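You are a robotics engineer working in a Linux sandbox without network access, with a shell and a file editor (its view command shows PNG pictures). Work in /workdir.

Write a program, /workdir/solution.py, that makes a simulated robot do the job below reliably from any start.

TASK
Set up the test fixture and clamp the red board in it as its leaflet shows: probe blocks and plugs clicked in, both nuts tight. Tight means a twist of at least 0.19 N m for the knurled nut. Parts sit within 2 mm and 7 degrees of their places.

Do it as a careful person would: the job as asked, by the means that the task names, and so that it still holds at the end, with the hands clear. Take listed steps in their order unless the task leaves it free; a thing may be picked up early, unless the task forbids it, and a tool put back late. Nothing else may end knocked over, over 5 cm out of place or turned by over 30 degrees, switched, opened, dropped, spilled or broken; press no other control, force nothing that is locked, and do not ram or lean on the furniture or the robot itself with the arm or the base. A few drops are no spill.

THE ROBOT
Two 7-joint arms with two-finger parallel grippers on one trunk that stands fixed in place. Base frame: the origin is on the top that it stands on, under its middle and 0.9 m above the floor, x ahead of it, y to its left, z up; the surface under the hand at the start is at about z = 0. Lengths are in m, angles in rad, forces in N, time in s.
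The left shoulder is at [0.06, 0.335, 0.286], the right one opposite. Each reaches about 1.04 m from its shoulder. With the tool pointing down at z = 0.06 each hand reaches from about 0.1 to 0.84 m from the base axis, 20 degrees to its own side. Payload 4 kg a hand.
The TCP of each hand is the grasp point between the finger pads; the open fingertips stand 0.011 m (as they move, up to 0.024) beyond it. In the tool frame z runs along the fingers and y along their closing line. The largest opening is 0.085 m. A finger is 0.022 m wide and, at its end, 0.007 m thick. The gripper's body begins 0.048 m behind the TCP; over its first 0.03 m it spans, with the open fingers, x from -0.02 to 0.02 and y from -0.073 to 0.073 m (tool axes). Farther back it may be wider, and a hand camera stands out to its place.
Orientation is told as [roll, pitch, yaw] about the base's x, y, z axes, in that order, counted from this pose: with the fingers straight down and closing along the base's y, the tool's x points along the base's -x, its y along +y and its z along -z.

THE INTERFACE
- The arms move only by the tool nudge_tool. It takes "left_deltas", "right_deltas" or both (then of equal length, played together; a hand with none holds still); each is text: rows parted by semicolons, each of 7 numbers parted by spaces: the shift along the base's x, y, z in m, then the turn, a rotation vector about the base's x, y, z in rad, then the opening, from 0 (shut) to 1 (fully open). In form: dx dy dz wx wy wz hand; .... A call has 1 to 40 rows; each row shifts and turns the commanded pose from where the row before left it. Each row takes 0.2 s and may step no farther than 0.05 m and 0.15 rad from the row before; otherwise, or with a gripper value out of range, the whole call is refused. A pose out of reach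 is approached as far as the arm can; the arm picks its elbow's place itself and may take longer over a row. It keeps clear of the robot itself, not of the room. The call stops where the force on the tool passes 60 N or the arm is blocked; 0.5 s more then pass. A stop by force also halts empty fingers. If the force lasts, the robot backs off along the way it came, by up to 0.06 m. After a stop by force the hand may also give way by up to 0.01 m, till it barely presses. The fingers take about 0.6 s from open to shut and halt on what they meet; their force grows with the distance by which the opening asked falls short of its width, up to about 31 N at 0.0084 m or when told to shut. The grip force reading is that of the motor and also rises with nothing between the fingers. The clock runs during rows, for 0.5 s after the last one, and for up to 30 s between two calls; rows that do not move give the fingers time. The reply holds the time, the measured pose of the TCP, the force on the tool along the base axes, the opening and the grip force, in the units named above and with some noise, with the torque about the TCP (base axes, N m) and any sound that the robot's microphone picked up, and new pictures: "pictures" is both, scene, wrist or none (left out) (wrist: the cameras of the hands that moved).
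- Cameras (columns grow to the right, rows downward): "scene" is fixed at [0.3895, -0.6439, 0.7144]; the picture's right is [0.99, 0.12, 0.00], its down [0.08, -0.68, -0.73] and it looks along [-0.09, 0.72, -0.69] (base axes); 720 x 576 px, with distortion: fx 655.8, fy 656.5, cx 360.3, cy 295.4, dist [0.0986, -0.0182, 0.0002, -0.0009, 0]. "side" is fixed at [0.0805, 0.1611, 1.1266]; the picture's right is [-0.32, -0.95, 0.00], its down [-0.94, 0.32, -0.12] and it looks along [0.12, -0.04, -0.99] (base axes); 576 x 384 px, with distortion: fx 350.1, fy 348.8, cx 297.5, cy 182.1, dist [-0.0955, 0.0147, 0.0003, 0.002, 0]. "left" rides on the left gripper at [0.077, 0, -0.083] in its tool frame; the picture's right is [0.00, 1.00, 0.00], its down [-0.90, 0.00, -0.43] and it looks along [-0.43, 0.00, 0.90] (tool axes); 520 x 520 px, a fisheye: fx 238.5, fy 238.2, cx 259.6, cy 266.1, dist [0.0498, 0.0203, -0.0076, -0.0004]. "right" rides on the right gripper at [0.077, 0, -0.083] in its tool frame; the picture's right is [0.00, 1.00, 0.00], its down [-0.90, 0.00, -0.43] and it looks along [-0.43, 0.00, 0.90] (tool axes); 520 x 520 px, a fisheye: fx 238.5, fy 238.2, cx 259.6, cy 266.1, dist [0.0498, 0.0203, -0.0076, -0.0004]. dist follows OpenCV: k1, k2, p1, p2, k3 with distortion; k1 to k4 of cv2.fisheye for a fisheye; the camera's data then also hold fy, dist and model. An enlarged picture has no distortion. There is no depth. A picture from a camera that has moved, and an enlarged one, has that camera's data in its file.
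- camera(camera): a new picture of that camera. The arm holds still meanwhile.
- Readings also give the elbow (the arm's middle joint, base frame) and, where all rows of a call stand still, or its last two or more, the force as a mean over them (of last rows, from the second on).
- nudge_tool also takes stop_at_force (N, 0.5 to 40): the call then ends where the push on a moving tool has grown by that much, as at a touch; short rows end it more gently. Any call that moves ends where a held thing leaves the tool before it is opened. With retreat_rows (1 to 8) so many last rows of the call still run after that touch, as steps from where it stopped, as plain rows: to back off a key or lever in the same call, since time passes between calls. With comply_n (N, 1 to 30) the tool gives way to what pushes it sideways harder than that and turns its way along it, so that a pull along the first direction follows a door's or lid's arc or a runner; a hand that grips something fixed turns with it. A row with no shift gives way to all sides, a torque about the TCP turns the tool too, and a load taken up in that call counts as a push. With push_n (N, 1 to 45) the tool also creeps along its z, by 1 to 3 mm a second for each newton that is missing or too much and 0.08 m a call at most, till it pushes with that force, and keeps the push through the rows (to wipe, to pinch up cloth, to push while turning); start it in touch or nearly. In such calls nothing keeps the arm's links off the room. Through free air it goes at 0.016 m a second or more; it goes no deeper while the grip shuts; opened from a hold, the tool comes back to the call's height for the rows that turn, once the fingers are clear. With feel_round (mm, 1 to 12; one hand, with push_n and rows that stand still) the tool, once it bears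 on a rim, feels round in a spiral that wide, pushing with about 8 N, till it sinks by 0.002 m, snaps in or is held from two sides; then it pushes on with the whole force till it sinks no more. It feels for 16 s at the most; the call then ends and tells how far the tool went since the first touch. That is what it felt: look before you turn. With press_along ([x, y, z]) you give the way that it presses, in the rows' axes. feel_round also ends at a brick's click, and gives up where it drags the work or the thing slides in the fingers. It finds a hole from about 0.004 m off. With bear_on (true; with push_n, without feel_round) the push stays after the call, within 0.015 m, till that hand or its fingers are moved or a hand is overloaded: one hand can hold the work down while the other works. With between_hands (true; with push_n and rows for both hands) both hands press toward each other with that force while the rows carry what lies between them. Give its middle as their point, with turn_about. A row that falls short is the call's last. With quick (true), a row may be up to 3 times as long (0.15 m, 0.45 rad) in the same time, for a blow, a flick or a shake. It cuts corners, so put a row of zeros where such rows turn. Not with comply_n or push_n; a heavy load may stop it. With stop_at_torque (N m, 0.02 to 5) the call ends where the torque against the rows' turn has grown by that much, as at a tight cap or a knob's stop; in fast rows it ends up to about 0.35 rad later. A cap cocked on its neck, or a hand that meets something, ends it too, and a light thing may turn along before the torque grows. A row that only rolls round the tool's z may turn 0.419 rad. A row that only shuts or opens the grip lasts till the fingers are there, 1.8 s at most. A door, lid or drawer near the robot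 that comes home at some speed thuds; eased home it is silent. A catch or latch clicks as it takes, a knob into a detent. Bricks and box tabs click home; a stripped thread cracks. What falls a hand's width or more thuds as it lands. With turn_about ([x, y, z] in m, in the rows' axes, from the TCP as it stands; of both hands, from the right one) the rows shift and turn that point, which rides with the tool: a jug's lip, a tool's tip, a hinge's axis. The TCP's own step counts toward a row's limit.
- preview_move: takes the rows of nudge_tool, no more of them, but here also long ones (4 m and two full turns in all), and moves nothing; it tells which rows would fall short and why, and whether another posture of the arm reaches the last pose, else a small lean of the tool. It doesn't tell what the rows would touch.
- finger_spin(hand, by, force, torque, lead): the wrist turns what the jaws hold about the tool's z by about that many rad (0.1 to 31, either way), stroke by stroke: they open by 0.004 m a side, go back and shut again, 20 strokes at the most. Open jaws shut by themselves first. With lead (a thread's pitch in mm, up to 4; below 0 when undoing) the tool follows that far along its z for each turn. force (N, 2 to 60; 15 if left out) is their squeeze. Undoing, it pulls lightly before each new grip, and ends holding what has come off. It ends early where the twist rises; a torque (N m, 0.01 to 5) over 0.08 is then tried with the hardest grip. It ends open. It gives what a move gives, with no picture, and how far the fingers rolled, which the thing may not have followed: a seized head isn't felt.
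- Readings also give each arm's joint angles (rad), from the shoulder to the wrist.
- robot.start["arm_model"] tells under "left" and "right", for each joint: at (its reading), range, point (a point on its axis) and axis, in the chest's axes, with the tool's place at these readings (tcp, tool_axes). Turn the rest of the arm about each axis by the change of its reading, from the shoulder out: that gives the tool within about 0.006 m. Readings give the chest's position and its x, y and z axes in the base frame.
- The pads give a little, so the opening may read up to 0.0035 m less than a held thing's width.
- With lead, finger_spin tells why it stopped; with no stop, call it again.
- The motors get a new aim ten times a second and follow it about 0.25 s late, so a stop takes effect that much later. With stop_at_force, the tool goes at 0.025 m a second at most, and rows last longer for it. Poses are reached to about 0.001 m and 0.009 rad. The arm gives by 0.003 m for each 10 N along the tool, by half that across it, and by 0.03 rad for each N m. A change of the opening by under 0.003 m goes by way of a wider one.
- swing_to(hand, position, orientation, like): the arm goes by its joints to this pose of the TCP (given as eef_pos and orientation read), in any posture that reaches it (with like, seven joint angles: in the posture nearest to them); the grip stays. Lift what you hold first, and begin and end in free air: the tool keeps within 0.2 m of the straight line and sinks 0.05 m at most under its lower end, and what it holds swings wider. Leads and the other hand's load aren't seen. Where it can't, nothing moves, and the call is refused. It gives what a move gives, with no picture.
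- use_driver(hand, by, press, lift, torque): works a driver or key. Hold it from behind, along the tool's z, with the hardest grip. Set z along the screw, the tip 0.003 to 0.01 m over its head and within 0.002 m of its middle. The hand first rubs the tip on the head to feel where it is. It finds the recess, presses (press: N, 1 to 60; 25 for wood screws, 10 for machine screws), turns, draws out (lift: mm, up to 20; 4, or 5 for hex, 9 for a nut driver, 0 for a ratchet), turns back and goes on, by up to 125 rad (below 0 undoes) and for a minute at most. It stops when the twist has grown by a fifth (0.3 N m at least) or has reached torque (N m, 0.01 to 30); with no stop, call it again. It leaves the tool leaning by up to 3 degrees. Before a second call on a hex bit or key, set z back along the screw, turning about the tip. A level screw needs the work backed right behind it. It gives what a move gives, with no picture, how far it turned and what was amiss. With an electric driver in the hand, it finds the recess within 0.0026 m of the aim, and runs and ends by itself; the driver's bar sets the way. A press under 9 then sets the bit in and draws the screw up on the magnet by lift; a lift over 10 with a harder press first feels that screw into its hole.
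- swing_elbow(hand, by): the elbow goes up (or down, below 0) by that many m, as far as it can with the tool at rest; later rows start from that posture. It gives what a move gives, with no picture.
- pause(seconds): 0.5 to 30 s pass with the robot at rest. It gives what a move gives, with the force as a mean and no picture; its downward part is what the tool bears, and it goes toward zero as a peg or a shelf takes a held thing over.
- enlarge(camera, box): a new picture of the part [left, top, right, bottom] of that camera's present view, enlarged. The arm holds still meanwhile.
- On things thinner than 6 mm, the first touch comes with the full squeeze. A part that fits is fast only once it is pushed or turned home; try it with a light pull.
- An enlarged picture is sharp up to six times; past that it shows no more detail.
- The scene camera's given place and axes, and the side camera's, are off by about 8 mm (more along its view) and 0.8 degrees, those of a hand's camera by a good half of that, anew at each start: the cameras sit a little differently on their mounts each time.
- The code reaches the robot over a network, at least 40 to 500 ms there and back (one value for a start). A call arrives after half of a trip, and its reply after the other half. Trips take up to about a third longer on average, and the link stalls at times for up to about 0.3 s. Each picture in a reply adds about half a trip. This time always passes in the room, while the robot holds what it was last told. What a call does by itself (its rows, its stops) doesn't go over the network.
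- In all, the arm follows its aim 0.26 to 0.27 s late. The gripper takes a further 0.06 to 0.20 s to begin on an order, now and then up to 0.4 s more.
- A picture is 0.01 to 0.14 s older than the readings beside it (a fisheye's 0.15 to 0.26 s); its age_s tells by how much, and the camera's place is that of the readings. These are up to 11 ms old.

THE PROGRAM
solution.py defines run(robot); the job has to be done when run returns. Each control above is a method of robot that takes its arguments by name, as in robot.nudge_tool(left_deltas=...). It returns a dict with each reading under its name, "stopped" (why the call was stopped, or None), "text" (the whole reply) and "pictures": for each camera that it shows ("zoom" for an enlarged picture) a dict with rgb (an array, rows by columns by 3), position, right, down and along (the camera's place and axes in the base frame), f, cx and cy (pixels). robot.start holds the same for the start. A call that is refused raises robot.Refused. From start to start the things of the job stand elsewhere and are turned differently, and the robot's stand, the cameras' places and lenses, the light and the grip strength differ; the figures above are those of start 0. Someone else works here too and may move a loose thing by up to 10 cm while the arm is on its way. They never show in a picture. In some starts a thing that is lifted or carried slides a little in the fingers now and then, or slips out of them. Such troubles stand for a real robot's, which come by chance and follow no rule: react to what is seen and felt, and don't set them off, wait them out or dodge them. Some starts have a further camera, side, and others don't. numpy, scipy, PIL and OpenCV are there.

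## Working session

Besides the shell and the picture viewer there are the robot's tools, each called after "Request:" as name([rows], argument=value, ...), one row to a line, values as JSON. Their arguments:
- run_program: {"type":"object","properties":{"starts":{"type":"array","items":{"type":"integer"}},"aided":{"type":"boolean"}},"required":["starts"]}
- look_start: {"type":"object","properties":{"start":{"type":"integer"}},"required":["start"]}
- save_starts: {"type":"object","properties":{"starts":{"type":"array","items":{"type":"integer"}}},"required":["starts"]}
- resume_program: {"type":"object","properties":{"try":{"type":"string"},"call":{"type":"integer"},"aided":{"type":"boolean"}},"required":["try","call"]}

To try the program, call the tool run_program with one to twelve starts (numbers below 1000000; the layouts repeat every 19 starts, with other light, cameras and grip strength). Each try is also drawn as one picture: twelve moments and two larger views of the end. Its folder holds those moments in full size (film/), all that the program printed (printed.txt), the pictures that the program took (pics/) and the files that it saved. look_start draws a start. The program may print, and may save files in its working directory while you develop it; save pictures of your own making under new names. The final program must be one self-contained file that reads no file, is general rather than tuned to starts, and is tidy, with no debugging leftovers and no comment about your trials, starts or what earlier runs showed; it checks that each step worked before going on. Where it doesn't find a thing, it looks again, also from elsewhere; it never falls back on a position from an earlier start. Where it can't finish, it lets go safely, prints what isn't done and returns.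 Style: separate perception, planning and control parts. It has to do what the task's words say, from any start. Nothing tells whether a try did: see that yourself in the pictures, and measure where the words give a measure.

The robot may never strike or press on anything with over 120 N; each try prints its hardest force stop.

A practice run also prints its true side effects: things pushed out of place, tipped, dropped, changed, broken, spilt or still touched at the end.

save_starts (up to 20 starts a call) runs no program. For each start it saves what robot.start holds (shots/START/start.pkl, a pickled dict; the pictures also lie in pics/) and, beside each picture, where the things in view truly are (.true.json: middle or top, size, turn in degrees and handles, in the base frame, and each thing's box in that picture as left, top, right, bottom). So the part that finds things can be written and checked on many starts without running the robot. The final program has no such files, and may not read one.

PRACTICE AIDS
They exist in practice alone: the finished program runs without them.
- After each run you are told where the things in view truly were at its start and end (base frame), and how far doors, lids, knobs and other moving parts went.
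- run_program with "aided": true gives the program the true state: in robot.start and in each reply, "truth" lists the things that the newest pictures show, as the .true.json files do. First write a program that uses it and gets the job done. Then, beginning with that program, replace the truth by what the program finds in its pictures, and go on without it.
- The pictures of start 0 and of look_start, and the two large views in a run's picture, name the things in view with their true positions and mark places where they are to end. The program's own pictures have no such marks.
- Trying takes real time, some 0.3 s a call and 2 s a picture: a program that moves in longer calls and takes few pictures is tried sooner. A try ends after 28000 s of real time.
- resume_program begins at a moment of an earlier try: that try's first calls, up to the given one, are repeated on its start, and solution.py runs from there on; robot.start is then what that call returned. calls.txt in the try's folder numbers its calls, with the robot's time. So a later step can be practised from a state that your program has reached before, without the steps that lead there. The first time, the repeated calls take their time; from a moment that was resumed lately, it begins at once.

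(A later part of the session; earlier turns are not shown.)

```bash
cd /workdir && ls && wc -l src/*.py dev/*.py && cat build.sh && cat src/a_base.py src/b_things.py
```

```text
__pycache__
bak
build.sh
dev
pics
runs
shots
solution.py
src
start0
tr.py
   181 src/a_base.py
   147 src/b_things.py
   228 src/c_view.py
   239 src/d_find.py
   123 src/d_search.py
   448 src/e_plan.py
   146 src/f_control.py
   343 src/g_job.py
    42 dev/cal0.py
    42 dev/cal1.py
    23 dev/dims.py
     7 dev/ed.py
    42 dev/hooks.py
    64 dev/hooks_now.py
    44 dev/hooks_truth0.py
    38 dev/kept.py
     4 dev/lib.py
    18 dev/plan_test.py
    10 dev/sheet.py
    24 dev/show.py
    62 dev/svy.py
    27 dev/t1.py
    29 dev/t10.py
     8 dev/t11.py
    13 dev/t12.py
    16 dev/t13.py
     6 dev/t14.py
    15 dev/t15.py
    13 dev/t2.py
    12 dev/t3.py
    25 dev/t4.py
    12 dev/t5.py
    24 dev/t6.py
    13 dev/t7.py
    17 dev/t8.py
    26 dev/t9.py
    20 dev/undef.py
    85 dev/xlib.py
  2636 total
#!/bin/bash
# build.sh [dev [checkpoint]]: concatenates src to solution.py; with dev, appends the development hooks
cd /workdir
cat src/*.py > solution.py
if [ "$1" = dev ]; then printf '\n\nRESUME = "%s"\nexec(open("/workdir/dev/hooks.py").read())\n' "$2" >> solution.py; fi
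python3 -c "import ast;ast.parse(open('solution.py').read())"
"""Set up the bed-of-nails test fixture and clamp the red board in it.

The file has these parts: geometry, the things of the job, perception, planning, control and the job itself.
Lengths are in metres and poses are 4 x 4 matrices in the robot's base frame, unless a comment says otherwise.
"""
import copy
import itertools
from dataclasses import dataclass, field

import cv2
import numpy as np
from scipy.optimize import least_squares
from scipy.spatial.transform import Rotation

# ======================================================================================================================
# Geometry
# ======================================================================================================================

MM = 0.001
X, Y, Z = np.eye(3)


def dot(a, b):
    return np.einsum("...i,...i->...", a, b)


def length_of(v):
    return np.sqrt(dot(v, v))


def unit(v):
    return v / (length_of(v)[..., None] + 1e-12)


def turn(vector):
    """The rotation matrix of a rotation vector."""
    return cv2.Rodrigues(np.asarray(vector, float))[0]


def turn_vector(rotation):
    return Rotation.from_matrix(rotation).as_rotvec()


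def turn_onto(a, b):
    """The smallest rotation that takes the unit vector a to the unit vector b."""
    axis = np.cross(a, b)
    if np.linalg.norm(axis) < 1e-9:
        axis = np.cross(a, X if abs(a[0]) < 0.9 else Y)
    return turn(unit(axis) * np.arccos(np.clip(a @ b, -1, 1)))


def frame(position=(0, 0, 0), rotation=np.eye(3)):
    pose = np.eye(4)
    pose[:3, :3], pose[:3, 3] = rotation, position
    return pose


def inverse(pose):
    return frame(-pose[:3, :3].T @ pose[:3, 3], pose[:3, :3].T)


def apply(pose, points):
    return np.asarray(points) @ pose[:3, :3].T + pose[:3, 3]


def shifted(pose, step):
    return frame(pose[:3, 3] + step, pose[:3, :3])


def heading(vector):
    return np.arctan2(vector[..., 1], vector[..., 0])


def tilt(pose):
    """The angle between a pose's z axis and the vertical."""
    return np.arccos(np.clip(pose[2, 2], -1, 1))


def levelled(pose):
    """The upright pose on the bench that is nearest to this one."""
    return frame(pose[:3, 3] * [1, 1, 0], turn(heading(pose[:3, 0]) * Z))


def gap(a, b):
    """The distance and the angle between two poses."""
    return np.linalg.norm(a[:3, 3] - b[:3, 3]), np.linalg.norm(turn_vector(a[:3, :3] @ b[:3, :3].T))


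class Shape:
    """A rigid body of upright boxes and cylinders with flat marks on it, given in millimetres.

    boxes, panes: (x, y, foot, top, length, width); panes are see-through.  rounds: (x, y, foot, top, radius).
    circles: (x, y, z, radius).  oblongs: (x, y, z, length, width).  pitch: the spacing of points on its edges.
    """

    def __init__(self, boxes=(), rounds=(), panes=(), circles=(), oblongs=(), pitch=1.5):
        self.boxes, self.panes = (np.reshape(b, (-1, 6)) * MM for b in (boxes, panes))
        self.rounds = np.reshape(rounds, (-1, 5)) * MM
        self.pitch = pitch * MM
        pieces, hull = [], []
        for x, y, foot, top, length, width in [*self.boxes, *self.panes]:
            low, high = self._corners(x, y, foot, length, width), self._corners(x, y, top, length, width)
            pieces += self._loop(low) + self._loop(high) + [self._line(a, b) for a, b in zip(low, high)]
            hull += [low, high]
        for x, y, foot, top, radius in self.rounds:
            rims = [self._circle(x, y, z, radius) for z in (foot, top)]
            pieces += rims
            hull += [points for points, _ in rims]
        pieces += [self._circle(*c) for c in np.reshape(circles, (-1, 4)) * MM]
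        for oblong in np.reshape(oblongs, (-1, 5)) * MM:
            pieces += self._loop(self._corners(*oblong))
        self.points, self.tangents = (np.vstack(a) for a in zip(*pieces))
        self.hull = np.vstack(hull)
        self.middle = (self.hull.min(0) + self.hull.max(0)) / 2
        self.reach = np.linalg.norm(self.hull - self.middle, axis=1).max()

    @staticmethod
    def _corners(x, y, z, length, width):
        return np.array([[x + a * length / 2, y + b * width / 2, z] for a, b in ((-1, -1), (1, -1), (1, 1), (-1, 1))])

    def _line(self, a, b):
        n = min(max(round(length_of(b - a) / self.pitch), 1), 24)
        return a + (np.arange(0.5, n) / n)[:, None] * (b - a), np.ones((n, 1)) * unit(b - a)

    def _loop(self, corners):
        return [self._line(a, b) for a, b in zip(corners, np.roll(corners, -1, 0))]

    def _circle(self, x, y, z, radius):
        angles = np.linspace(0, 2 * np.pi, max(12, round(2 * np.pi * radius / self.pitch)), endpoint=False)
        out = np.c_[np.cos(angles), np.sin(angles), 0 * angles]
        return [x, y, z] + radius * out, np.cross(Z, out)

    def edges(self, eye):
        """Points and tangents of the edges and outlines that are in view from the eye (all in the shape's frame)."""
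        pieces = [(self.points, self.tangents)]
        for x, y, foot, top, radius in self.rounds:
            to_eye = eye - [x, y, 0]
            spread = np.arccos(min(1, radius / (np.hypot(*to_eye[:2]) + 1e-9)))
            for angle in heading(to_eye) + np.array([-spread, spread]):
                side = np.array([x + radius * np.cos(angle), y + radius * np.sin(angle), 0])
                pieces.append(self._line(side + foot * Z, side + top * Z))
        points, tangents = (np.vstack(a) for a in zip(*pieces))
        keep = ~self.hides(points, eye) & (np.abs(dot(tangents, unit(eye - points))) < 0.93)
        return points[keep], tangents[keep]

    def hides(self, points, eye, margin=-0.1 * MM):
        """Which points have the shape, grown by the margin, between themselves and the eye."""
        hidden, start = np.zeros(len(points), bool), np.ascontiguousarray(points.T)
        way = eye[:, None] - start + 1e-12
        for x, y, foot, top, length, width in self.boxes:
            low = (np.array([[x - length / 2], [y - width / 2], [foot]]) - margin - start) / way
            high = (np.array([[x + length / 2], [y + width / 2], [top]]) + margin - start) / way
            hidden |= np.minimum(low, high).max(0, initial=0) < np.maximum(low, high).min(0, initial=1)
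        for x, y, foot, top, radius in self.rounds:
            low, high = (foot - margin - start[2]) / way[2], (top + margin - start[2]) / way[2]
            first, last = np.maximum(np.minimum(low, high), 0), np.minimum(np.maximum(low, high), 1)
            u, v = start[0] - x, start[1] - y
            nearest = np.minimum(np.maximum(-(u * way[0] + v * way[1]) / (way[0] ** 2 + way[1] ** 2), first), last)
            hidden |= (first < last) & (np.hypot(u + nearest * way[0], v + nearest * way[1]) < radius + margin)
        return hidden

    def distance(self, points):
        """The signed distance of points (in the shape's frame) from its surface."""
        x, y, z = np.moveaxis(points, -1, 0)
        excesses = [(abs(x - b[0]) - b[4] / 2, abs(y - b[1]) - b[5] / 2, np.maximum(b[2] - z, z - b[3]))
                    for b in [*self.boxes, *self.panes]]
        excesses += [(np.hypot(x - r[0], y - r[1]) - r[4], np.maximum(r[2] - z, z - r[3])) for r in self.rounds]
        nearest = np.full(x.shape, np.inf)
        for excess in map(np.array, excesses):
            nearest = np.minimum(nearest, np.sqrt((excess.clip(0) ** 2).sum(0)) + excess.max(0).clip(None, 0))
        return nearest

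    def resting(self, rotation, x, y, level=0.0):
        """The pose with this rotation in which the middle is over (x, y) and the lowest point is at the level."""
        middle = rotation @ self.middle
        return frame([x - middle[0], y - middle[1], level - (self.hull @ rotation[2]).min()], rotation)


def distance_from(solids, points):
    """The distance of the points from the nearest of the solids, which are (shape, pose) pairs."""
    return np.min([shape.distance(apply(inverse(pose), points)) for shape, pose in solids], axis=0)


# ======================================================================================================================
# The things of the job and the leaflet's steps (sizes in millimetres)
# ======================================================================================================================

SIDES = (-1, 1)
DECK, STUD_TOP, TRAY = 36, 95, 13

# The fixture's frame lies on the bench under its middle: x runs to the leaflet's right, y away from the sockets.
FIXTURE = Shape(
    boxes=[(0, 0, 0, 24, 219.5, 169.5), (0, 18, 24, DECK, 214, 116)]
    + [(34 * a, -66.3, 24, 33.4, 33, 13.5) for a in SIDES],
    rounds=[(92 * a, 18, DECK, STUD_TOP - 1.5, 3) for a in SIDES],
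    circles=[(56 * a, 18 + 32 * b, DECK, r) for a in SIDES for b in SIDES for r in (3, 6.05)],
    oblongs=[(24 * a, 18 + 19 * b, DECK, 24.5, 10.5) for a in SIDES for b in SIDES], pitch=2.5)

# Colours as (hue in degrees, its tolerance, least and most saturation, least and most brightness), the bench being white.
COLOURS = {"deck": (44, 10, 0.25, 0.5, 0.55, 1.3), "ledge": (212, 15, 0.17, 0.42, 0.25, 0.8),
           "red": (0, 12, 0.25, 1, 0.2, 3), "orange": (22, 9, 0.42, 1, 0.3, 3), "yellow": (44, 12, 0.47, 1, 0.25, 3),
           "blue": (224, 15, 0.38, 1, 0.25, 3), "purple": (265, 20, 0.25, 1, 0.2, 3), "black": (0, 180, 0, 0.3, 0, 0.3),
           "dark": (0, 180, 0, 0.25, 0, 0.5), "pane": (205, 15, 0.04, 0.16, 0.7, 1.2),
           "pale": (0, 180, 0, 0.18, 0.5, 3), "steel": (220, 80, 0.01, 0.18, 0.3, 3), "white": (45, 80, 0.005, 0.18, 0.4, 3)}

# The leaflet's frame lies in the middle of its lower edge, with y running up the sheet.
LEAFLET = Shape(boxes=[(0, 150, -2, 0, 421, 300)], pitch=8,
                oblongs=[(0, 137.5, 0, 402, 263), (0, 138, 0, 402, 88), (0, 181.5, 0, 202, 175)])
LEAFLET_STAND = Shape(boxes=[(0, 150, -250, 0, 430, 300)], pitch=100)
BIN = Shape(panes=[(0, 0, 0, 102, 160, 204)], pitch=8)
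SPOOL = Shape(rounds=[(0, 0, 0, 48, 30)], circles=[(0, 0, z, 30.2) for z in (3, 45)], pitch=4)
LARGE_TRAY, SMALL_TRAY = (Shape(boxes=[(0, 0, 0, TRAY, *size)], pitch=6) for size in ((209, 149), (88, 199)))

# What stands round the work: about where it is sought (m ahead of the robot and left of the fixture), its stance and
# how far from there it may be.
FURNISHINGS = [(LEAFLET, (0.56, 0, 0), turn(-Z * np.pi / 2) @ turn(X * np.pi / 3), 0.2),
               (BIN, (0.38, -0.58, 0), np.eye(3), 0.15), *[(SPOOL, (0.18, -0.56, 0), np.eye(3), 0.15)] * 2,
               (LARGE_TRAY, (0.33, 0.24, 0), np.eye(3), 0.17), (SMALL_TRAY, (0.25, -0.27, 0), np.eye(3), 0.17)]

ON_SIDE = (turn(X * np.pi / 2), turn(Y * np.pi / 2))
ON_HEAD = turn(X * np.pi)


@dataclass(frozen=True, eq=False)
class Kind:
    """A kind of part.  Its frame lies under its middle when it stands as it does in the fixture.

    hold: (foot, top, length, width) of the piece that the fingers take.  floor: how far down they may reach on it.
    yaws: in how many ways it fits its place.  rests: the other ways in which it can lie on the bench.
    entry: its way down from the first touch to its seat.  push: the force that seats it, in N.
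    """
    shape: Shape
    hold: tuple
    floor: float
    yaws: int
    rests: tuple
    entry: float
    push: float

    @property
    def round(self):
        return self.yaws > 2

    @property
    def large(self):
        return self.shape.reach > 0.05

    @property
    def core(self):
        """The middle of the hold."""
        return Z * (self.hold[0] + self.hold[1]) / 2 * MM


STEM, COLLAR = (0, 0, 0, 9.3, 2.8), (0, 0, 9.3, 24.6, 5.95)
BLOCK = Kind(Shape(boxes=[(0, 0, 0, 7.6, 24, 10), (0, 0, 7.6, 18.9, 29.7, 15.8)]),
             hold=(7.6, 18.9, 29.7, 15.8), floor=9.5, yaws=2, rests=(*ON_SIDE, ON_HEAD), entry=7.6, push=25)
PIN = Kind(Shape(rounds=[STEM, COLLAR, (0, 0, 24.6, 29.5, 1.9)], pitch=1),
           hold=(9.3, 24.6, 12, 12), floor=10.8, yaws=24, rests=ON_SIDE[:1], entry=9, push=10)
POST = Kind(Shape(rounds=[STEM, COLLAR], pitch=1),
            hold=(9.3, 24.6, 12, 12), floor=10.8, yaws=24, rests=(ON_SIDE[0], ON_HEAD), entry=9, push=10)
BOARD = Kind(Shape(boxes=[(0, 0, 0, 1.6, 128, 80), (0, 0, 1.6, 14.2, 26.4, 20.5), (-8, -32.5, 1.6, 9.5, 44, 6.8)],
                   circles=[(56 * a, 32 * a, 1.6, r) for a in SIDES for r in (2.24, 4.2)],
                   oblongs=[(-37.7, 4, 3, 11, 11), (36, 4, 3, 11, 11)], pitch=2),
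             hold=(1.6, 14.2, 26.4, 20.5), floor=4, yaws=1, rests=(), entry=6.4, push=8)
SLEEVE = Kind(Shape(rounds=[(0, 0, 0, 39.8, 8.9)], circles=[(0, 0, z, 3.45) for z in (0, 39.8)]),
              hold=(14, 39.8, 17.8, 17.8), floor=16, yaws=24, rests=ON_SIDE[:1], entry=STUD_TOP - DECK, push=8)
PLATE = Kind(Shape(boxes=[(0, 0, 30, 51.7, 48.8, 16.3)], panes=[(0, 0, 22, 30, 214, 84)],
                   rounds=[(40 * a, 22 * b, 0, 22, 4) for a in SIDES for b in SIDES],
                   circles=[(92 * a, 0, z, 3.6) for a in SIDES for z in (22, 30)], pitch=2),
             hold=(30, 51.7, 48.8, 16.3), floor=33, yaws=2, rests=(), entry=19, push=8)
NUT = Kind(Shape(rounds=[(0, 0, 0, 4.5, 6.5), (0, 0, 4.5, 15.2, 12.6)], circles=[(0, 0, z, 3.3) for z in (0, 15)]),
           hold=(4.5, 15, 26, 26), floor=4.5, yaws=24, rests=(ON_SIDE[0], ON_HEAD), entry=11, push=8)
PLUG = Kind(Shape(boxes=[(0, 0, 0, 8.4, 27, 8), (0, 0, 8.4, 30.7, 34.2, 14)]),
            hold=(8.4, 30.7, 34, 14.5), floor=14, yaws=2, rests=(*ON_SIDE, ON_HEAD), entry=5.4, push=25)


@dataclass(eq=False)
class Part:
    """A part and its seat in the fixture's frame.

    pose: where it lies, in the base frame, or None while it is held or lost.  place: where it was last known to be.
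    fast: it was felt to go home, to click or to be tight.  seated: it was then also seen in its seat.
    """
    name: str
    kind: Kind
    colour: str
    seat: tuple
    pose: np.ndarray = None
    place: np.ndarray = None
    fast: bool = False
    seated: bool = False
    goes: int = 0
    searches: int = 0
    failed_grips: list = field(default_factory=list)

    @property
    def sort(self):
        return self.kind, self.colour

    @property
    def home(self):
        return frame(np.array(self.seat) * MM)

    def misfit(self, pose):
        """How far a pose in the fixture's frame is beside the seat and above it, and by what angle it is off."""
        off, sector = apply(pose, self.kind.core) - apply(self.home, self.kind.core), 2 * np.pi / self.kind.yaws
        yaw = 0 if self.kind.round else (heading(pose[:3, 0]) + sector / 2) % sector - sector / 2
        return length_of(off[:2]), off[2], max(tilt(pose), abs(yaw))


def leaflet_steps():
    """The parts in the leaflet's order."""
    return [Part("red probe block", BLOCK, "red", (-24, 37, 28.4)),
            Part("yellow probe block", BLOCK, "yellow", (24, 37, 28.4)),
            Part("blue probe block", BLOCK, "blue", (-24, -1, 28.4)),
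            Part("orange probe block", BLOCK, "orange", (24, -1, 28.4)),
            Part("front locating pin", PIN, "steel", (-56, -14, 27)),
            Part("back locating pin", PIN, "steel", (56, 50, 27)),
            Part("back support post", POST, "white", (-56, 50, 27)),
            Part("front support post", POST, "white", (56, -14, 27)),
            Part("red board", BOARD, "red", (0, 18, 52.1)),
            Part("left stop sleeve", SLEEVE, "black", (-92, 18, DECK)),
            Part("right stop sleeve", SLEEVE, "black", (92, 18, DECK)),
            Part("pressure plate", PLATE, "dark", (0, 18, 54)),
            Part("left knurled nut", NUT, "yellow", (-92, 18, 84)),
            Part("right knurled nut", NUT, "yellow", (92, 18, 84)),
            Part("purple plug", PLUG, "purple", (-34, -66.3, 28)),
            Part("white plug", PLUG, "white", (34, -66.3, 28))]
```

```bash
cd /workdir && cat src/g_job.py
```

```text
# ======================================================================================================================
# The job
# ======================================================================================================================

class Job:
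    """Surveys the bench and fits the parts in the leaflet's order, checking each step."""

    TRIES = 10

    def __init__(self, robot):
        self.hands = [Hand(robot, side) for side in ("left", "right")]
        self.busy, self.eyes = self.hands[1], []
        spotted = spot_fixture([hand.lens for hand in self.hands])
        if spotted.score < SURE:
            spotted = max(spotted, spot_fixture([View(robot.start["pictures"]["scene"])]), key=lambda fit: fit.score)
        self.world = World([hand.arm for hand in self.hands], spotted.pose)

    # ---- moving about

    def other(self, hand):
        return self.hands[hand is self.hands[0]]

    def travel(self, hand, goal):
        """Takes the hand to the goal by a clear route, after the other arm has made way."""
        way = hand.arm.route(hand.pose, goal, hand.balls(), self.world.solids(hand.arm))
        if way is None or self.make_way(hand, way, 0.04) < 0.005:
            raise Trouble(f"there is no clear route for the {hand.side} hand")
        self.busy = hand
        if not hand.play(way, still=2):
            raise Trouble(f"the {hand.side} hand was stopped on its way")

    def make_way(self, busy, way, margin):
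        """Parks the idle arm, unless it keeps the margin from the busy arm's way already.  Returns the clearance."""
        def clearance(solids):
            return min(margin + 0.04, 0.05 * busy.arm.room(way, balls, solids).min())

        idle, balls = self.other(busy), busy.balls()
        balls[:, 4] = 0.05
        present = clearance(idle.solids())
        if present < margin:
            now, solids = idle.arm.state(idle.pose), self.world.solids(idle.arm)
            pans = np.sign(idle.arm.shoulder[1]) * np.arange(-0.8, 1.6, 0.1)
            parks = idle.arm.aloft(pans, [0.41], [np.clip(now[5], -1.6, 1.6)])
            gains = np.array([clearance(idle.arm.solids(park)) for park in parks]) - present - 0.01 * np.abs(pans - now[0])
            gains -= idle.arm.cost(parks, idle.balls(), solids) / 50
            for k in np.argsort(-gains)[:(gains > 0.005).sum()]:
                route = idle.arm.route(idle.pose, parks[k], idle.balls(), solids + busy.solids())
                if route is not None and idle.play(route):
                    break
        return clearance(idle.solids())

    # ---- looking round

    def scan(self, low, high):
        """Takes the hands high over the bench between two corners.  Yields each lookout's hand, wide view and tiles."""
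        places, choices, body = Chart(low, high, 0.035).points().reshape(-1, 3), [], self.world.body()
        for hand in self.hands:
            pans = np.sign(hand.arm.shoulder[1]) * np.arange(-0.9, 1.6, 0.22)
            poses = hand.arm.aloft(pans, (0.41, 0.48), (-2.2, -1.5, -0.7, 0.7, 1.5, 2.2))
            choices += [(hand, pose) for pose in poses if abs(pose[1, 3] - self.world.middle[1, 3]) < 0.42]
        chosen = choose_lookouts(np.array([pose for _, pose in choices]), places, body, 3, self.eyes)
        while chosen:
            chosen.sort(key=lambda k: choices[k][0].effort(choices[k][1]) + 9 * (choices[k][0] is not self.busy))
            hand, pose = choices[chosen.pop(0)]
            hand.opening = FULL_OPENING
            self.eyes.append((pose @ CAMERA)[:3, 3])
            try:
                self.travel(hand, pose)
            except Trouble:
                continue
            cover = body + self.other(hand).solids()
            wide = hand.picture(None, cover)
            wide.white = bench_white(wide.rgb)
            yield hand, wide, hand.tiles(places[sight(pose, places, body) > 0], cover)

    def survey(self):
        """Looks over the whole bench: finds the fixture, how the cameras sit, the furnishings and the parts."""
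        world, shots, closeups = self.world, [], ([], [])
        for hand, wide, tiles in self.scan(*world.area):
            shots.append((hand, wide, tiles))
            closeups[self.hands.index(hand)].append(hand.look(around(FIXTURE, world.fixture, 0.02), wide.cover))
        mounts, world.fixture, count = calibrate(closeups, world.fixture)
        if count < 2:
            raise Trouble("the fixture was not found")
        for hand, mount in zip(self.hands, mounts):
            hand.mount = mount
        for hand, wide, tiles in shots:
            for view in (wide, *tiles):
                view.pose = view.given @ hand.mount
        world.furnishings = find_furnishings([wide for _, wide, _ in shots], world.middle, world.fixture)
        self.find_parts(shots, *world.area)

    def find_parts(self, shots, low, high):
        world, chart = self.world, Chart(low, high, 0.7 * MM)
        views = [overhead(wide, tiles, chart) for _, wide, tiles in shots]
        search = Search(views, chart, world.body() + world.furnishings + world.things(), world.doubts)
        world.note(search.find(world.lost()))

    def search(self, part):
        """Looks for a lost part: first round the place where it was, then ever farther from there."""
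        low, high = self.world.area
        part.searches += 1
        if part.place is not None and part.searches < 3:
            low, high = (np.clip(part.place + a * 0.15 * part.searches, low, high) for a in SIDES)
        shots = list(self.scan(low, high))
        if shots:
            self.find_parts(shots, low, high)
        if part.pose is None:
            raise Trouble("it was not found")

    def view_fixture(self, hand, distance, taken=()):
        """A view of the fixture from this distance, and from another side than the poses that were taken before."""
        world, hand.opening = self.world, FULL_OPENING
        poses, costs = viewpoints(hand.arm, apply(world.fixture, 0.03 * Z), distance, world.solids(hand.arm))
        costs += 0.1 * np.abs(hand.arm.joints(poses)[1][:, 4] - hand.arm.joints(hand.pose[None])[1][0, 4])
        costs -= [min([1.1] + [gap(pose, before)[1] for before in taken]) for pose in poses]
        for k in np.argsort(costs)[:4]:
            try:
                self.travel(hand, poses[k])
            except Trouble:
                continue
            return hand.look(around(FIXTURE, world.fixture, 0.01), world.things()[1:])
        raise Trouble(f"the {hand.side} hand cannot look at the fixture")

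    def calibrate(self, hand):
        """Looks at the fixture from several sides, to learn exactly how the hand's camera sits on its mount."""
        views, taken = [], []
        for distance in (0.33, 0.24, 0.3, 0.24, 0.27):
            views.append(self.view_fixture(hand, distance, taken))
            taken.append(hand.pose)
        mounts, fixture, count = calibrate([views], self.world.fixture)
        if count < 4:
            self.find_fixture(hand)
            raise Trouble("the fixture is not where it was")
        hand.mount, hand.calibrated, self.world.fixture = mounts[0], True, fixture

    def find_fixture(self, hand):
        """Looks down from high up for a fixture that may have been moved."""
        world = self.world
        self.travel(hand, shifted(hand.pose, max(0, 0.22 - hand.pose[2, 3]) * Z))
        wide = hand.picture()
        pose = sought([wide], FIXTURE, world.fixture, grid(0.13, 0.006), 0.006, np.arange(-12, 13) * 0.05)
        fit = fit_fixture([hand.look(around(FIXTURE, pose, 0.02), [(hand.held[0], hand.pose @ hand.held[1])] if hand.held else [])],
                          pose, 0.01)
        if fit.score > (LIKELY + SURE) / 2:
            world.fixture = levelled(fit.pose)

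    # ---- the steps for one part

    def measure(self, hand, part, transfer):
        """Looks at a part from beside and from above its grip, and notes how it lies."""
        world, hover = self.world, shifted(transfer.pick, HOVER * Z)
        hand.opening, views = transfer.grip.opening, []
        ways = np.array([turn(Z * k * np.pi / 6) @ X for k in range(12)])
        asides = np.array([shifted(hover, 0.02 * Z + 0.07 * way) for way in ways])
        costs = hand.arm.cost(asides, hand_balls(hand.opening), world.solids(hand.arm)) + (ways @ hover[:3, 0]).clip(0)
        for pose in (asides[costs.argmin()], hover):
            self.travel(hand, pose)
            views.append(hand.look(around(part.kind.shape, part.pose, 0.015), world.things(part) + world.furnishings))
        fit, place = confirm(views, *part.sort, part.pose), apply(part.pose, part.kind.core)
        if fit.score < 0.36 or rate(views[1:], part.kind.shape, fit.pose).score < LIKELY:
            world.doubts.append(place)
            world.lose(part, place)
            raise Trouble("it is not where it was")
        part.pose, part.searches = fit.pose, 0

    def take(self, hand, part, grip):
        """Comes down on a part and grips it."""
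        pick = part.pose @ grip.tool
        hand.go(shifted(pick, 0.025 * Z), 0.02)
        if not hand.settle(pick, stop_at_force=6) and gap(hand.pose, pick)[0] > 3 * MM:
            raise Trouble("the fingers met something")
        hand.grip(0)
        if not hand.holds(grip.width):
            raise Trouble("the fingers missed it")
        in_hand = shifted(inverse(grip.tool), apply(inverse(hand.pose), pick[:3, 3]) * [1, 0, 1])
        hand.held, hand.gripped = (part.kind.shape, in_hand), grip.width
        part.pose = None

    def aim(self, hand, part, goal):
        """The tool's pose in which the held part is at the goal, which is given in the fixture's frame."""
        world, (shape, in_hand) = self.world, hand.held
        wide = hand.look(around(shape, world.seat(part), 0.06), world.things()[1:] + [(shape, hand.pose @ in_hand)])
        seen = fit_fixture([wide], world.fixture, 2 * MM)
        if seen.score < 0.36:
            self.find_fixture(hand)
            return None
        bias = (seen.pose @ goal)[2, 3] - goal[2, 3]
        close = hand.look(around(shape, hand.pose @ in_hand, 0.012), world.things())
        held = fit_held(close, part.kind, shifted(hand.pose @ in_hand, bias * Z), hand.pose, 0.1 * MM)
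        world.fixture = levelled(seen.pose)
        if held.score < LIKELY:
            raise Trouble("it is not seen between the fingers")
        hand.held = shape, inverse(hand.pose) @ shifted(held.pose, -bias * Z)
        return seen.pose @ goal @ inverse(held.pose) @ hand.pose

    def drive(self, hand, part, home, feel):
        """Pushes the held part down.  Tells whether it went in as far as a push takes it."""
        kind = part.kind
        hand.press(kind.push, feel)
        if kind in (BLOCK, PLUG) and hand.heard("snap"):
            return True
        sunk = hand.pose[2, 3] - home[2, 3] < (8 * MM if kind is NUT else min(0.5 * kind.entry, 5) * MM)
        if kind in (BLOCK, PLUG) and sunk:
            hand.press(1.4 * kind.push)
            return hand.heard("snap") or hand.tug()
        return sunk

    def insert(self, hand, part, transfer):
        """Carries the held part over its seat and pushes it in."""
        world, short = self.world, transfer.grip.short
        goal, entry = shifted(inverse(world.fixture) @ transfer.goal, short * Z), part.kind.entry * MM - short
        for feel in (3, 4, 5):
            self.travel(hand, shifted(world.fixture @ goal @ inverse(hand.held[1]), (entry + STANDOFF) * Z))
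            hand.check_hold()
            home = self.aim(hand, part, goal)
            if home is not None:
                hand.settle(shifted(home, (entry + 3 * MM) * Z))
                hand.check_hold()
                if self.drive(hand, part, home, feel):
                    return
                hand.check_hold()
                hand.go(frame([*hand.pose[:2, 3], home[2, 3] + entry + STANDOFF], hand.pose[:3, :3]), 0.01)
        raise Trouble("it does not go in")

    def let_go(self, hand, part):
        """Opens the fingers and lifts the hand clear."""
        part.pose, hand.held = hand.pose @ hand.held[1], None
        hand.grip(max(hand.opening, hand.gripped + PLAY_TO_LEAVE))
        hand.go(shifted(hand.pose, 0.04 * Z), 0.02)
        hand.raise_elbow()

    def lay_down(self, hand, part, goal):
        """Carries the held part to a goal on the bench."""
        place = goal @ inverse(hand.held[1])
        self.travel(hand, shifted(place, 0.03 * Z))
        hand.check_hold()
        hand.go(shifted(place, 6 * MM * Z), 0.01)
        hand.press(2)
        self.let_go(hand, part)

    def check(self, hand, part):
        """Whether the part is seen in its seat from where the hand is."""
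        world, kind = self.world, part.kind
        view = hand.look(around(kind.shape, world.seat(part), 0.04), world.things(part)[1:])
        fit = fit_seated(view, kind, world.fixture, part.home)
        beside, above, angle = part.misfit(fit.pose)
        return fit.score > 0.36 and beside < 1.6 * MM and abs(above) < 1.6 * MM and angle < 0.07

    def fit(self, part):
        """One go at a part: it is seated, or laid down for a better grip, or found to lie otherwise than thought."""
        world = self.world
        if part.pose is None:
            self.search(part)
        transfer = world.plan(part, self.busy.arm)
        if transfer is None:
            world.doubts.append(apply(part.pose, part.kind.core))
            world.lose(part, world.doubts[-1])
            raise Trouble("there is no way to grip it")
        hand = self.hands[world.arms.index(transfer.arm)]
        if not hand.calibrated:
            return self.calibrate(hand)
        planned = part.pose
        part.failed_grips.append((hand.arm, transfer.pick))
        self.make_way(hand, np.array([transfer.pick, transfer.goal @ transfer.grip.tool]), 0.1)
        self.measure(hand, part, transfer)
        beside, above, angle = part.misfit(inverse(world.fixture) @ part.pose)
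        in_place = beside < 2.5 * MM and above < 0.6 * part.kind.entry * MM and angle < 0.1
        if in_place and part.fast and above < 2 * MM:
            part.seated = True
            return
        distance, angle = gap(planned @ transfer.grip.tool, part.pose @ transfer.grip.tool)
        if distance > 5 * MM or angle > 0.15:
            part.failed_grips.pop()
            return
        self.take(hand, part, transfer.grip)
        part.failed_grips.pop()
        if not transfer.seating:
            return self.lay_down(hand, part, transfer.goal)
        if not (in_place and self.drive(hand, part, shifted(hand.pose, -above * Z), 2)):
            self.insert(hand, part, transfer)
        part.fast = hand.tighten() if part.kind is NUT else not transfer.grip.short
        self.let_go(hand, part)
        part.seated = part.fast and self.check(hand, part)

    def recover(self, part):
        """After a trouble, lays down what a hand still holds and lifts the hand clear."""
        hand, world = self.busy, self.world
        if hand.held and hand.holds(hand.gripped):
            pose = hand.pose @ hand.held[1]
            for spot in world.spots(part):
                try:
                    return self.lay_down(hand, part, part.kind.shape.resting(pose[:3, :3], *spot))
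                except Trouble:
                    if not hand.holds(hand.gripped):
                        break
        if hand.held and hand.holds(hand.gripped):
            while hand.pose[2, 3] > 0.03 and hand.go(shifted(hand.pose, -0.03 * Z), 0.01, stop_at_force=3):
                pass
            return self.let_go(hand, part)
        if hand.held:
            world.lose(part, hand.pose[:3, 3])
            hand.held = None
        if hand.opening == 0:
            hand.grip(min(hand.width + 0.015, FULL_OPENING))
        if hand.pose[2, 3] < 0.14:
            hand.go(shifted(hand.pose, 0.05 * Z), 0.02)
        hand.raise_elbow()

    def work(self):
        """Fits the parts in their order.  Raises Trouble if one of them cannot be fitted."""
        for part in self.world.parts:
            reason = "it is not seen in its seat"
            for _ in range(self.TRIES):
                try:
                    self.fit(part)
                except Trouble as trouble:
                    reason = trouble
                    self.recover(part)
                if part.seated:
                    break
            else:
                raise Trouble(f"{part.name}: {reason}")

    def withdraw(self):
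        """Takes both hands up and clear of the work."""
        for hand in self.hands:
            if hand.pose[2, 3] < 0.2:
                hand.go(shifted(hand.pose, (0.24 - hand.pose[2, 3]) * Z))


def run(robot):
    job = Job(robot)
    try:
        job.survey()
        job.work()
    except Trouble as trouble:
        print(f"Stopped, because of the {trouble}.")
    job.withdraw()
    left = [part.name for part in job.world.parts if not part.seated]
    print(f"Not done: {', '.join(left)}." if left else "Done: the board is clamped in the fixture.")
```

```bash
cd /workdir && cat src/f_control.py
```

```text
# ======================================================================================================================
# Control: one hand, its fingers and its camera
# ======================================================================================================================

THREAD_PITCH, NUT_TWIST = 1, 0.3


class Trouble(Exception):
    """A step did not go as planned."""


class Hand:
    """One arm with its gripper and its camera.  held is the (shape, pose in the tool's frame) that it carries."""

    def __init__(self, robot, side):
        self.robot, self.side = robot, side
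        first, second = robot.start["arm_model"][side]["point"][:2]
        self.arm = Arm(np.array(robot.start["chest position"]) + [first[0], first[1], second[2]])
        self.lens = View(robot.start["pictures"][side])
        self.offset = (self.lens.given @ inverse(CAMERA))[:3, 3] - robot.start[f"{side}_eef_pos"]
        self.read(robot.start)
        self.mount, self.calibrated = np.eye(4), False
        self.opening, self.held, self.gripped = FULL_OPENING, None, 0.0

    def read(self, reply):
        rotation = Rotation.from_euler("xyz", reply[f"{self.side}_orientation"]).as_matrix() @ np.diag([-1, 1, -1])
        self.pose = frame(reply[f"{self.side}_eef_pos"] + self.offset, rotation)
        self.elbow = np.array(reply[f"{self.side}_elbow"])
        self.width = reply[f"{self.side}_grip_width"]
        self.reply = reply
        return reply

    def balls(self):
        return hand_balls(self.width, self.held)

    def solids(self):
        return self.arm.solids(self.pose, self.elbow)

    def effort(self, goal):
        """How far the arm has to pan and the wrist to spin to come to the goal."""
        return np.abs(self.arm.state(goal) - self.arm.state(self.pose)) @ [2, 2, 2, 1, 1, 1]

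    def play(self, poses, still=0, **options):
        """Moves through the poses, one row each, and then stands still for some rows.  Tells whether it got there."""
        steps = [np.r_[b[:3, 3] - a[:3, 3], turn_vector(b[:3, :3] @ a[:3, :3].T)] for a, b in zip([self.pose, *poses], poses)]
        rows = [" ".join(f"{v:.5f}" for v in (*step, self.opening / FULL_OPENING)) for step in steps + [np.zeros(6)] * still]
        for first in range(0, len(rows), 40):
            reply = self.read(self.robot.nudge_tool(**{f"{self.side}_deltas": "; ".join(rows[first:first + 40])}, **options))
            if reply["stopped"] or "out of reach" in reply["text"]:
                return False
        return True

    def line(self, goal, pace=ROW_SHIFT):
        """Poses one row apart on the straight line to the goal."""
        shift, swing = goal[:3, 3] - self.pose[:3, 3], turn_vector(goal[:3, :3] @ self.pose[:3, :3].T)
        count = 1 + int(max(np.linalg.norm(shift) / pace, np.linalg.norm(swing) / ROW_TURN))
        return [frame(self.pose[:3, 3] + shift * k / count, turn(swing * k / count) @ self.pose[:3, :3])
                for k in range(1, count + 1)]

    def go(self, goal, pace=ROW_SHIFT, still=2, **options):
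        return self.play(self.line(goal, pace), still, **options)

    def settle(self, goal, **options):
        """Goes slowly to the goal, and tries again where the joints' friction leaves it well off."""
        for _ in range(3):
            if not self.go(goal, 0.01, **options):
                return False
            distance, angle = gap(self.pose, goal)
            if distance < 1.6 * MM and angle < 0.012:
                break
        return True

    def grip(self, opening):
        self.opening = opening
        self.play([], still=1)

    def press(self, force, feel=None):
        """Pushes straight down with this force, feeling round for an opening within that many millimetres."""
        options = {"feel_round": feel} if feel else {}
        self.play([], still=5, push_n=force, press_along=[0, 0, -1], **options)

    def heard(self, sound):
        return any("heard" in line and sound in line for line in self.reply["text"].splitlines())

    def holds(self, width):
        """Whether something about this wide is between the pads."""
        return "left the tool" not in self.reply["text"] and abs(self.width - width) < 4.5 * MM

    def check_hold(self):
        if not self.holds(self.gripped):
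            raise Trouble("it slipped out of the fingers")

    def tug(self):
        """Pulls lightly on what the fingers hold, and tells whether it stays fast."""
        return not self.go(shifted(self.pose, 4 * MM * Z), 1 * MM, stop_at_force=3)

    def tighten(self):
        """Runs the held nut down its thread and tells whether it came to the wanted twist.  The fingers end open."""
        for _ in range(5):
            text = self.read(self.robot.finger_spin(hand=self.side, by=31, lead=THREAD_PITCH, torque=NUT_TWIST))["text"]
            if "twist" in text or "nothing" in text:
                break
        self.opening = self.width
        return "twist" in text

    def raise_elbow(self):
        """Brings the elbow back up, if it has swung aside."""
        short = self.arm.elbows(self.pose[None])[0, 2] - self.elbow[2]
        if short > 0.02:
            self.read(self.robot.swing_elbow(hand=self.side, by=float(short)))

    def picture(self, box=None, cover=()):
        """A picture from the hand's camera, enlarged to the box if there is one."""
        if box is None:
            picture = self.robot.camera(camera=self.side)["pictures"][self.side]
        else:
            picture = self.robot.enlarge(camera=self.side, box=[int(v) for v in box])["pictures"]["zoom"]
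        view = View(picture, self.mount, cover, self.lens.white)
        self.pose = view.given @ inverse(CAMERA)
        view.cover.append((fingers(self.width), self.pose))
        return view

    def pixels(self, points):
        self.lens.pose = self.pose @ CAMERA @ self.mount
        return self.lens.project(points).clip(0, len(self.lens.rgb))

    def box(self, middle, half):
        middle = np.clip(middle, half, len(self.lens.rgb) - half)
        return (*(middle - half), *(middle + half))

    def look(self, points, cover=()):
        """An enlarged picture of the region that holds the points."""
        pixels, size = self.pixels(points), len(self.lens.rgb)
        half = np.clip(np.ptp(pixels, axis=0).max() / 2, size / 12, size / 2.5)
        return self.picture(self.box((pixels.min(0) + pixels.max(0)) / 2, half), cover)

    def tiles(self, points, cover=()):
        """Enlarged pictures that together show the points."""
        pixels = self.pixels(points)
        low, extent = pixels.min(0) - 8, np.ptp(pixels, axis=0) + 16
        counts = np.ceil(extent / 190)
        sizes = extent / counts
        return [self.picture(self.box(low + (cell + 0.5) * sizes, max(45, sizes.max() / 2 + 6)), cover)
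                for cell in np.unique((pixels - low) // sizes, axis=0)]
```

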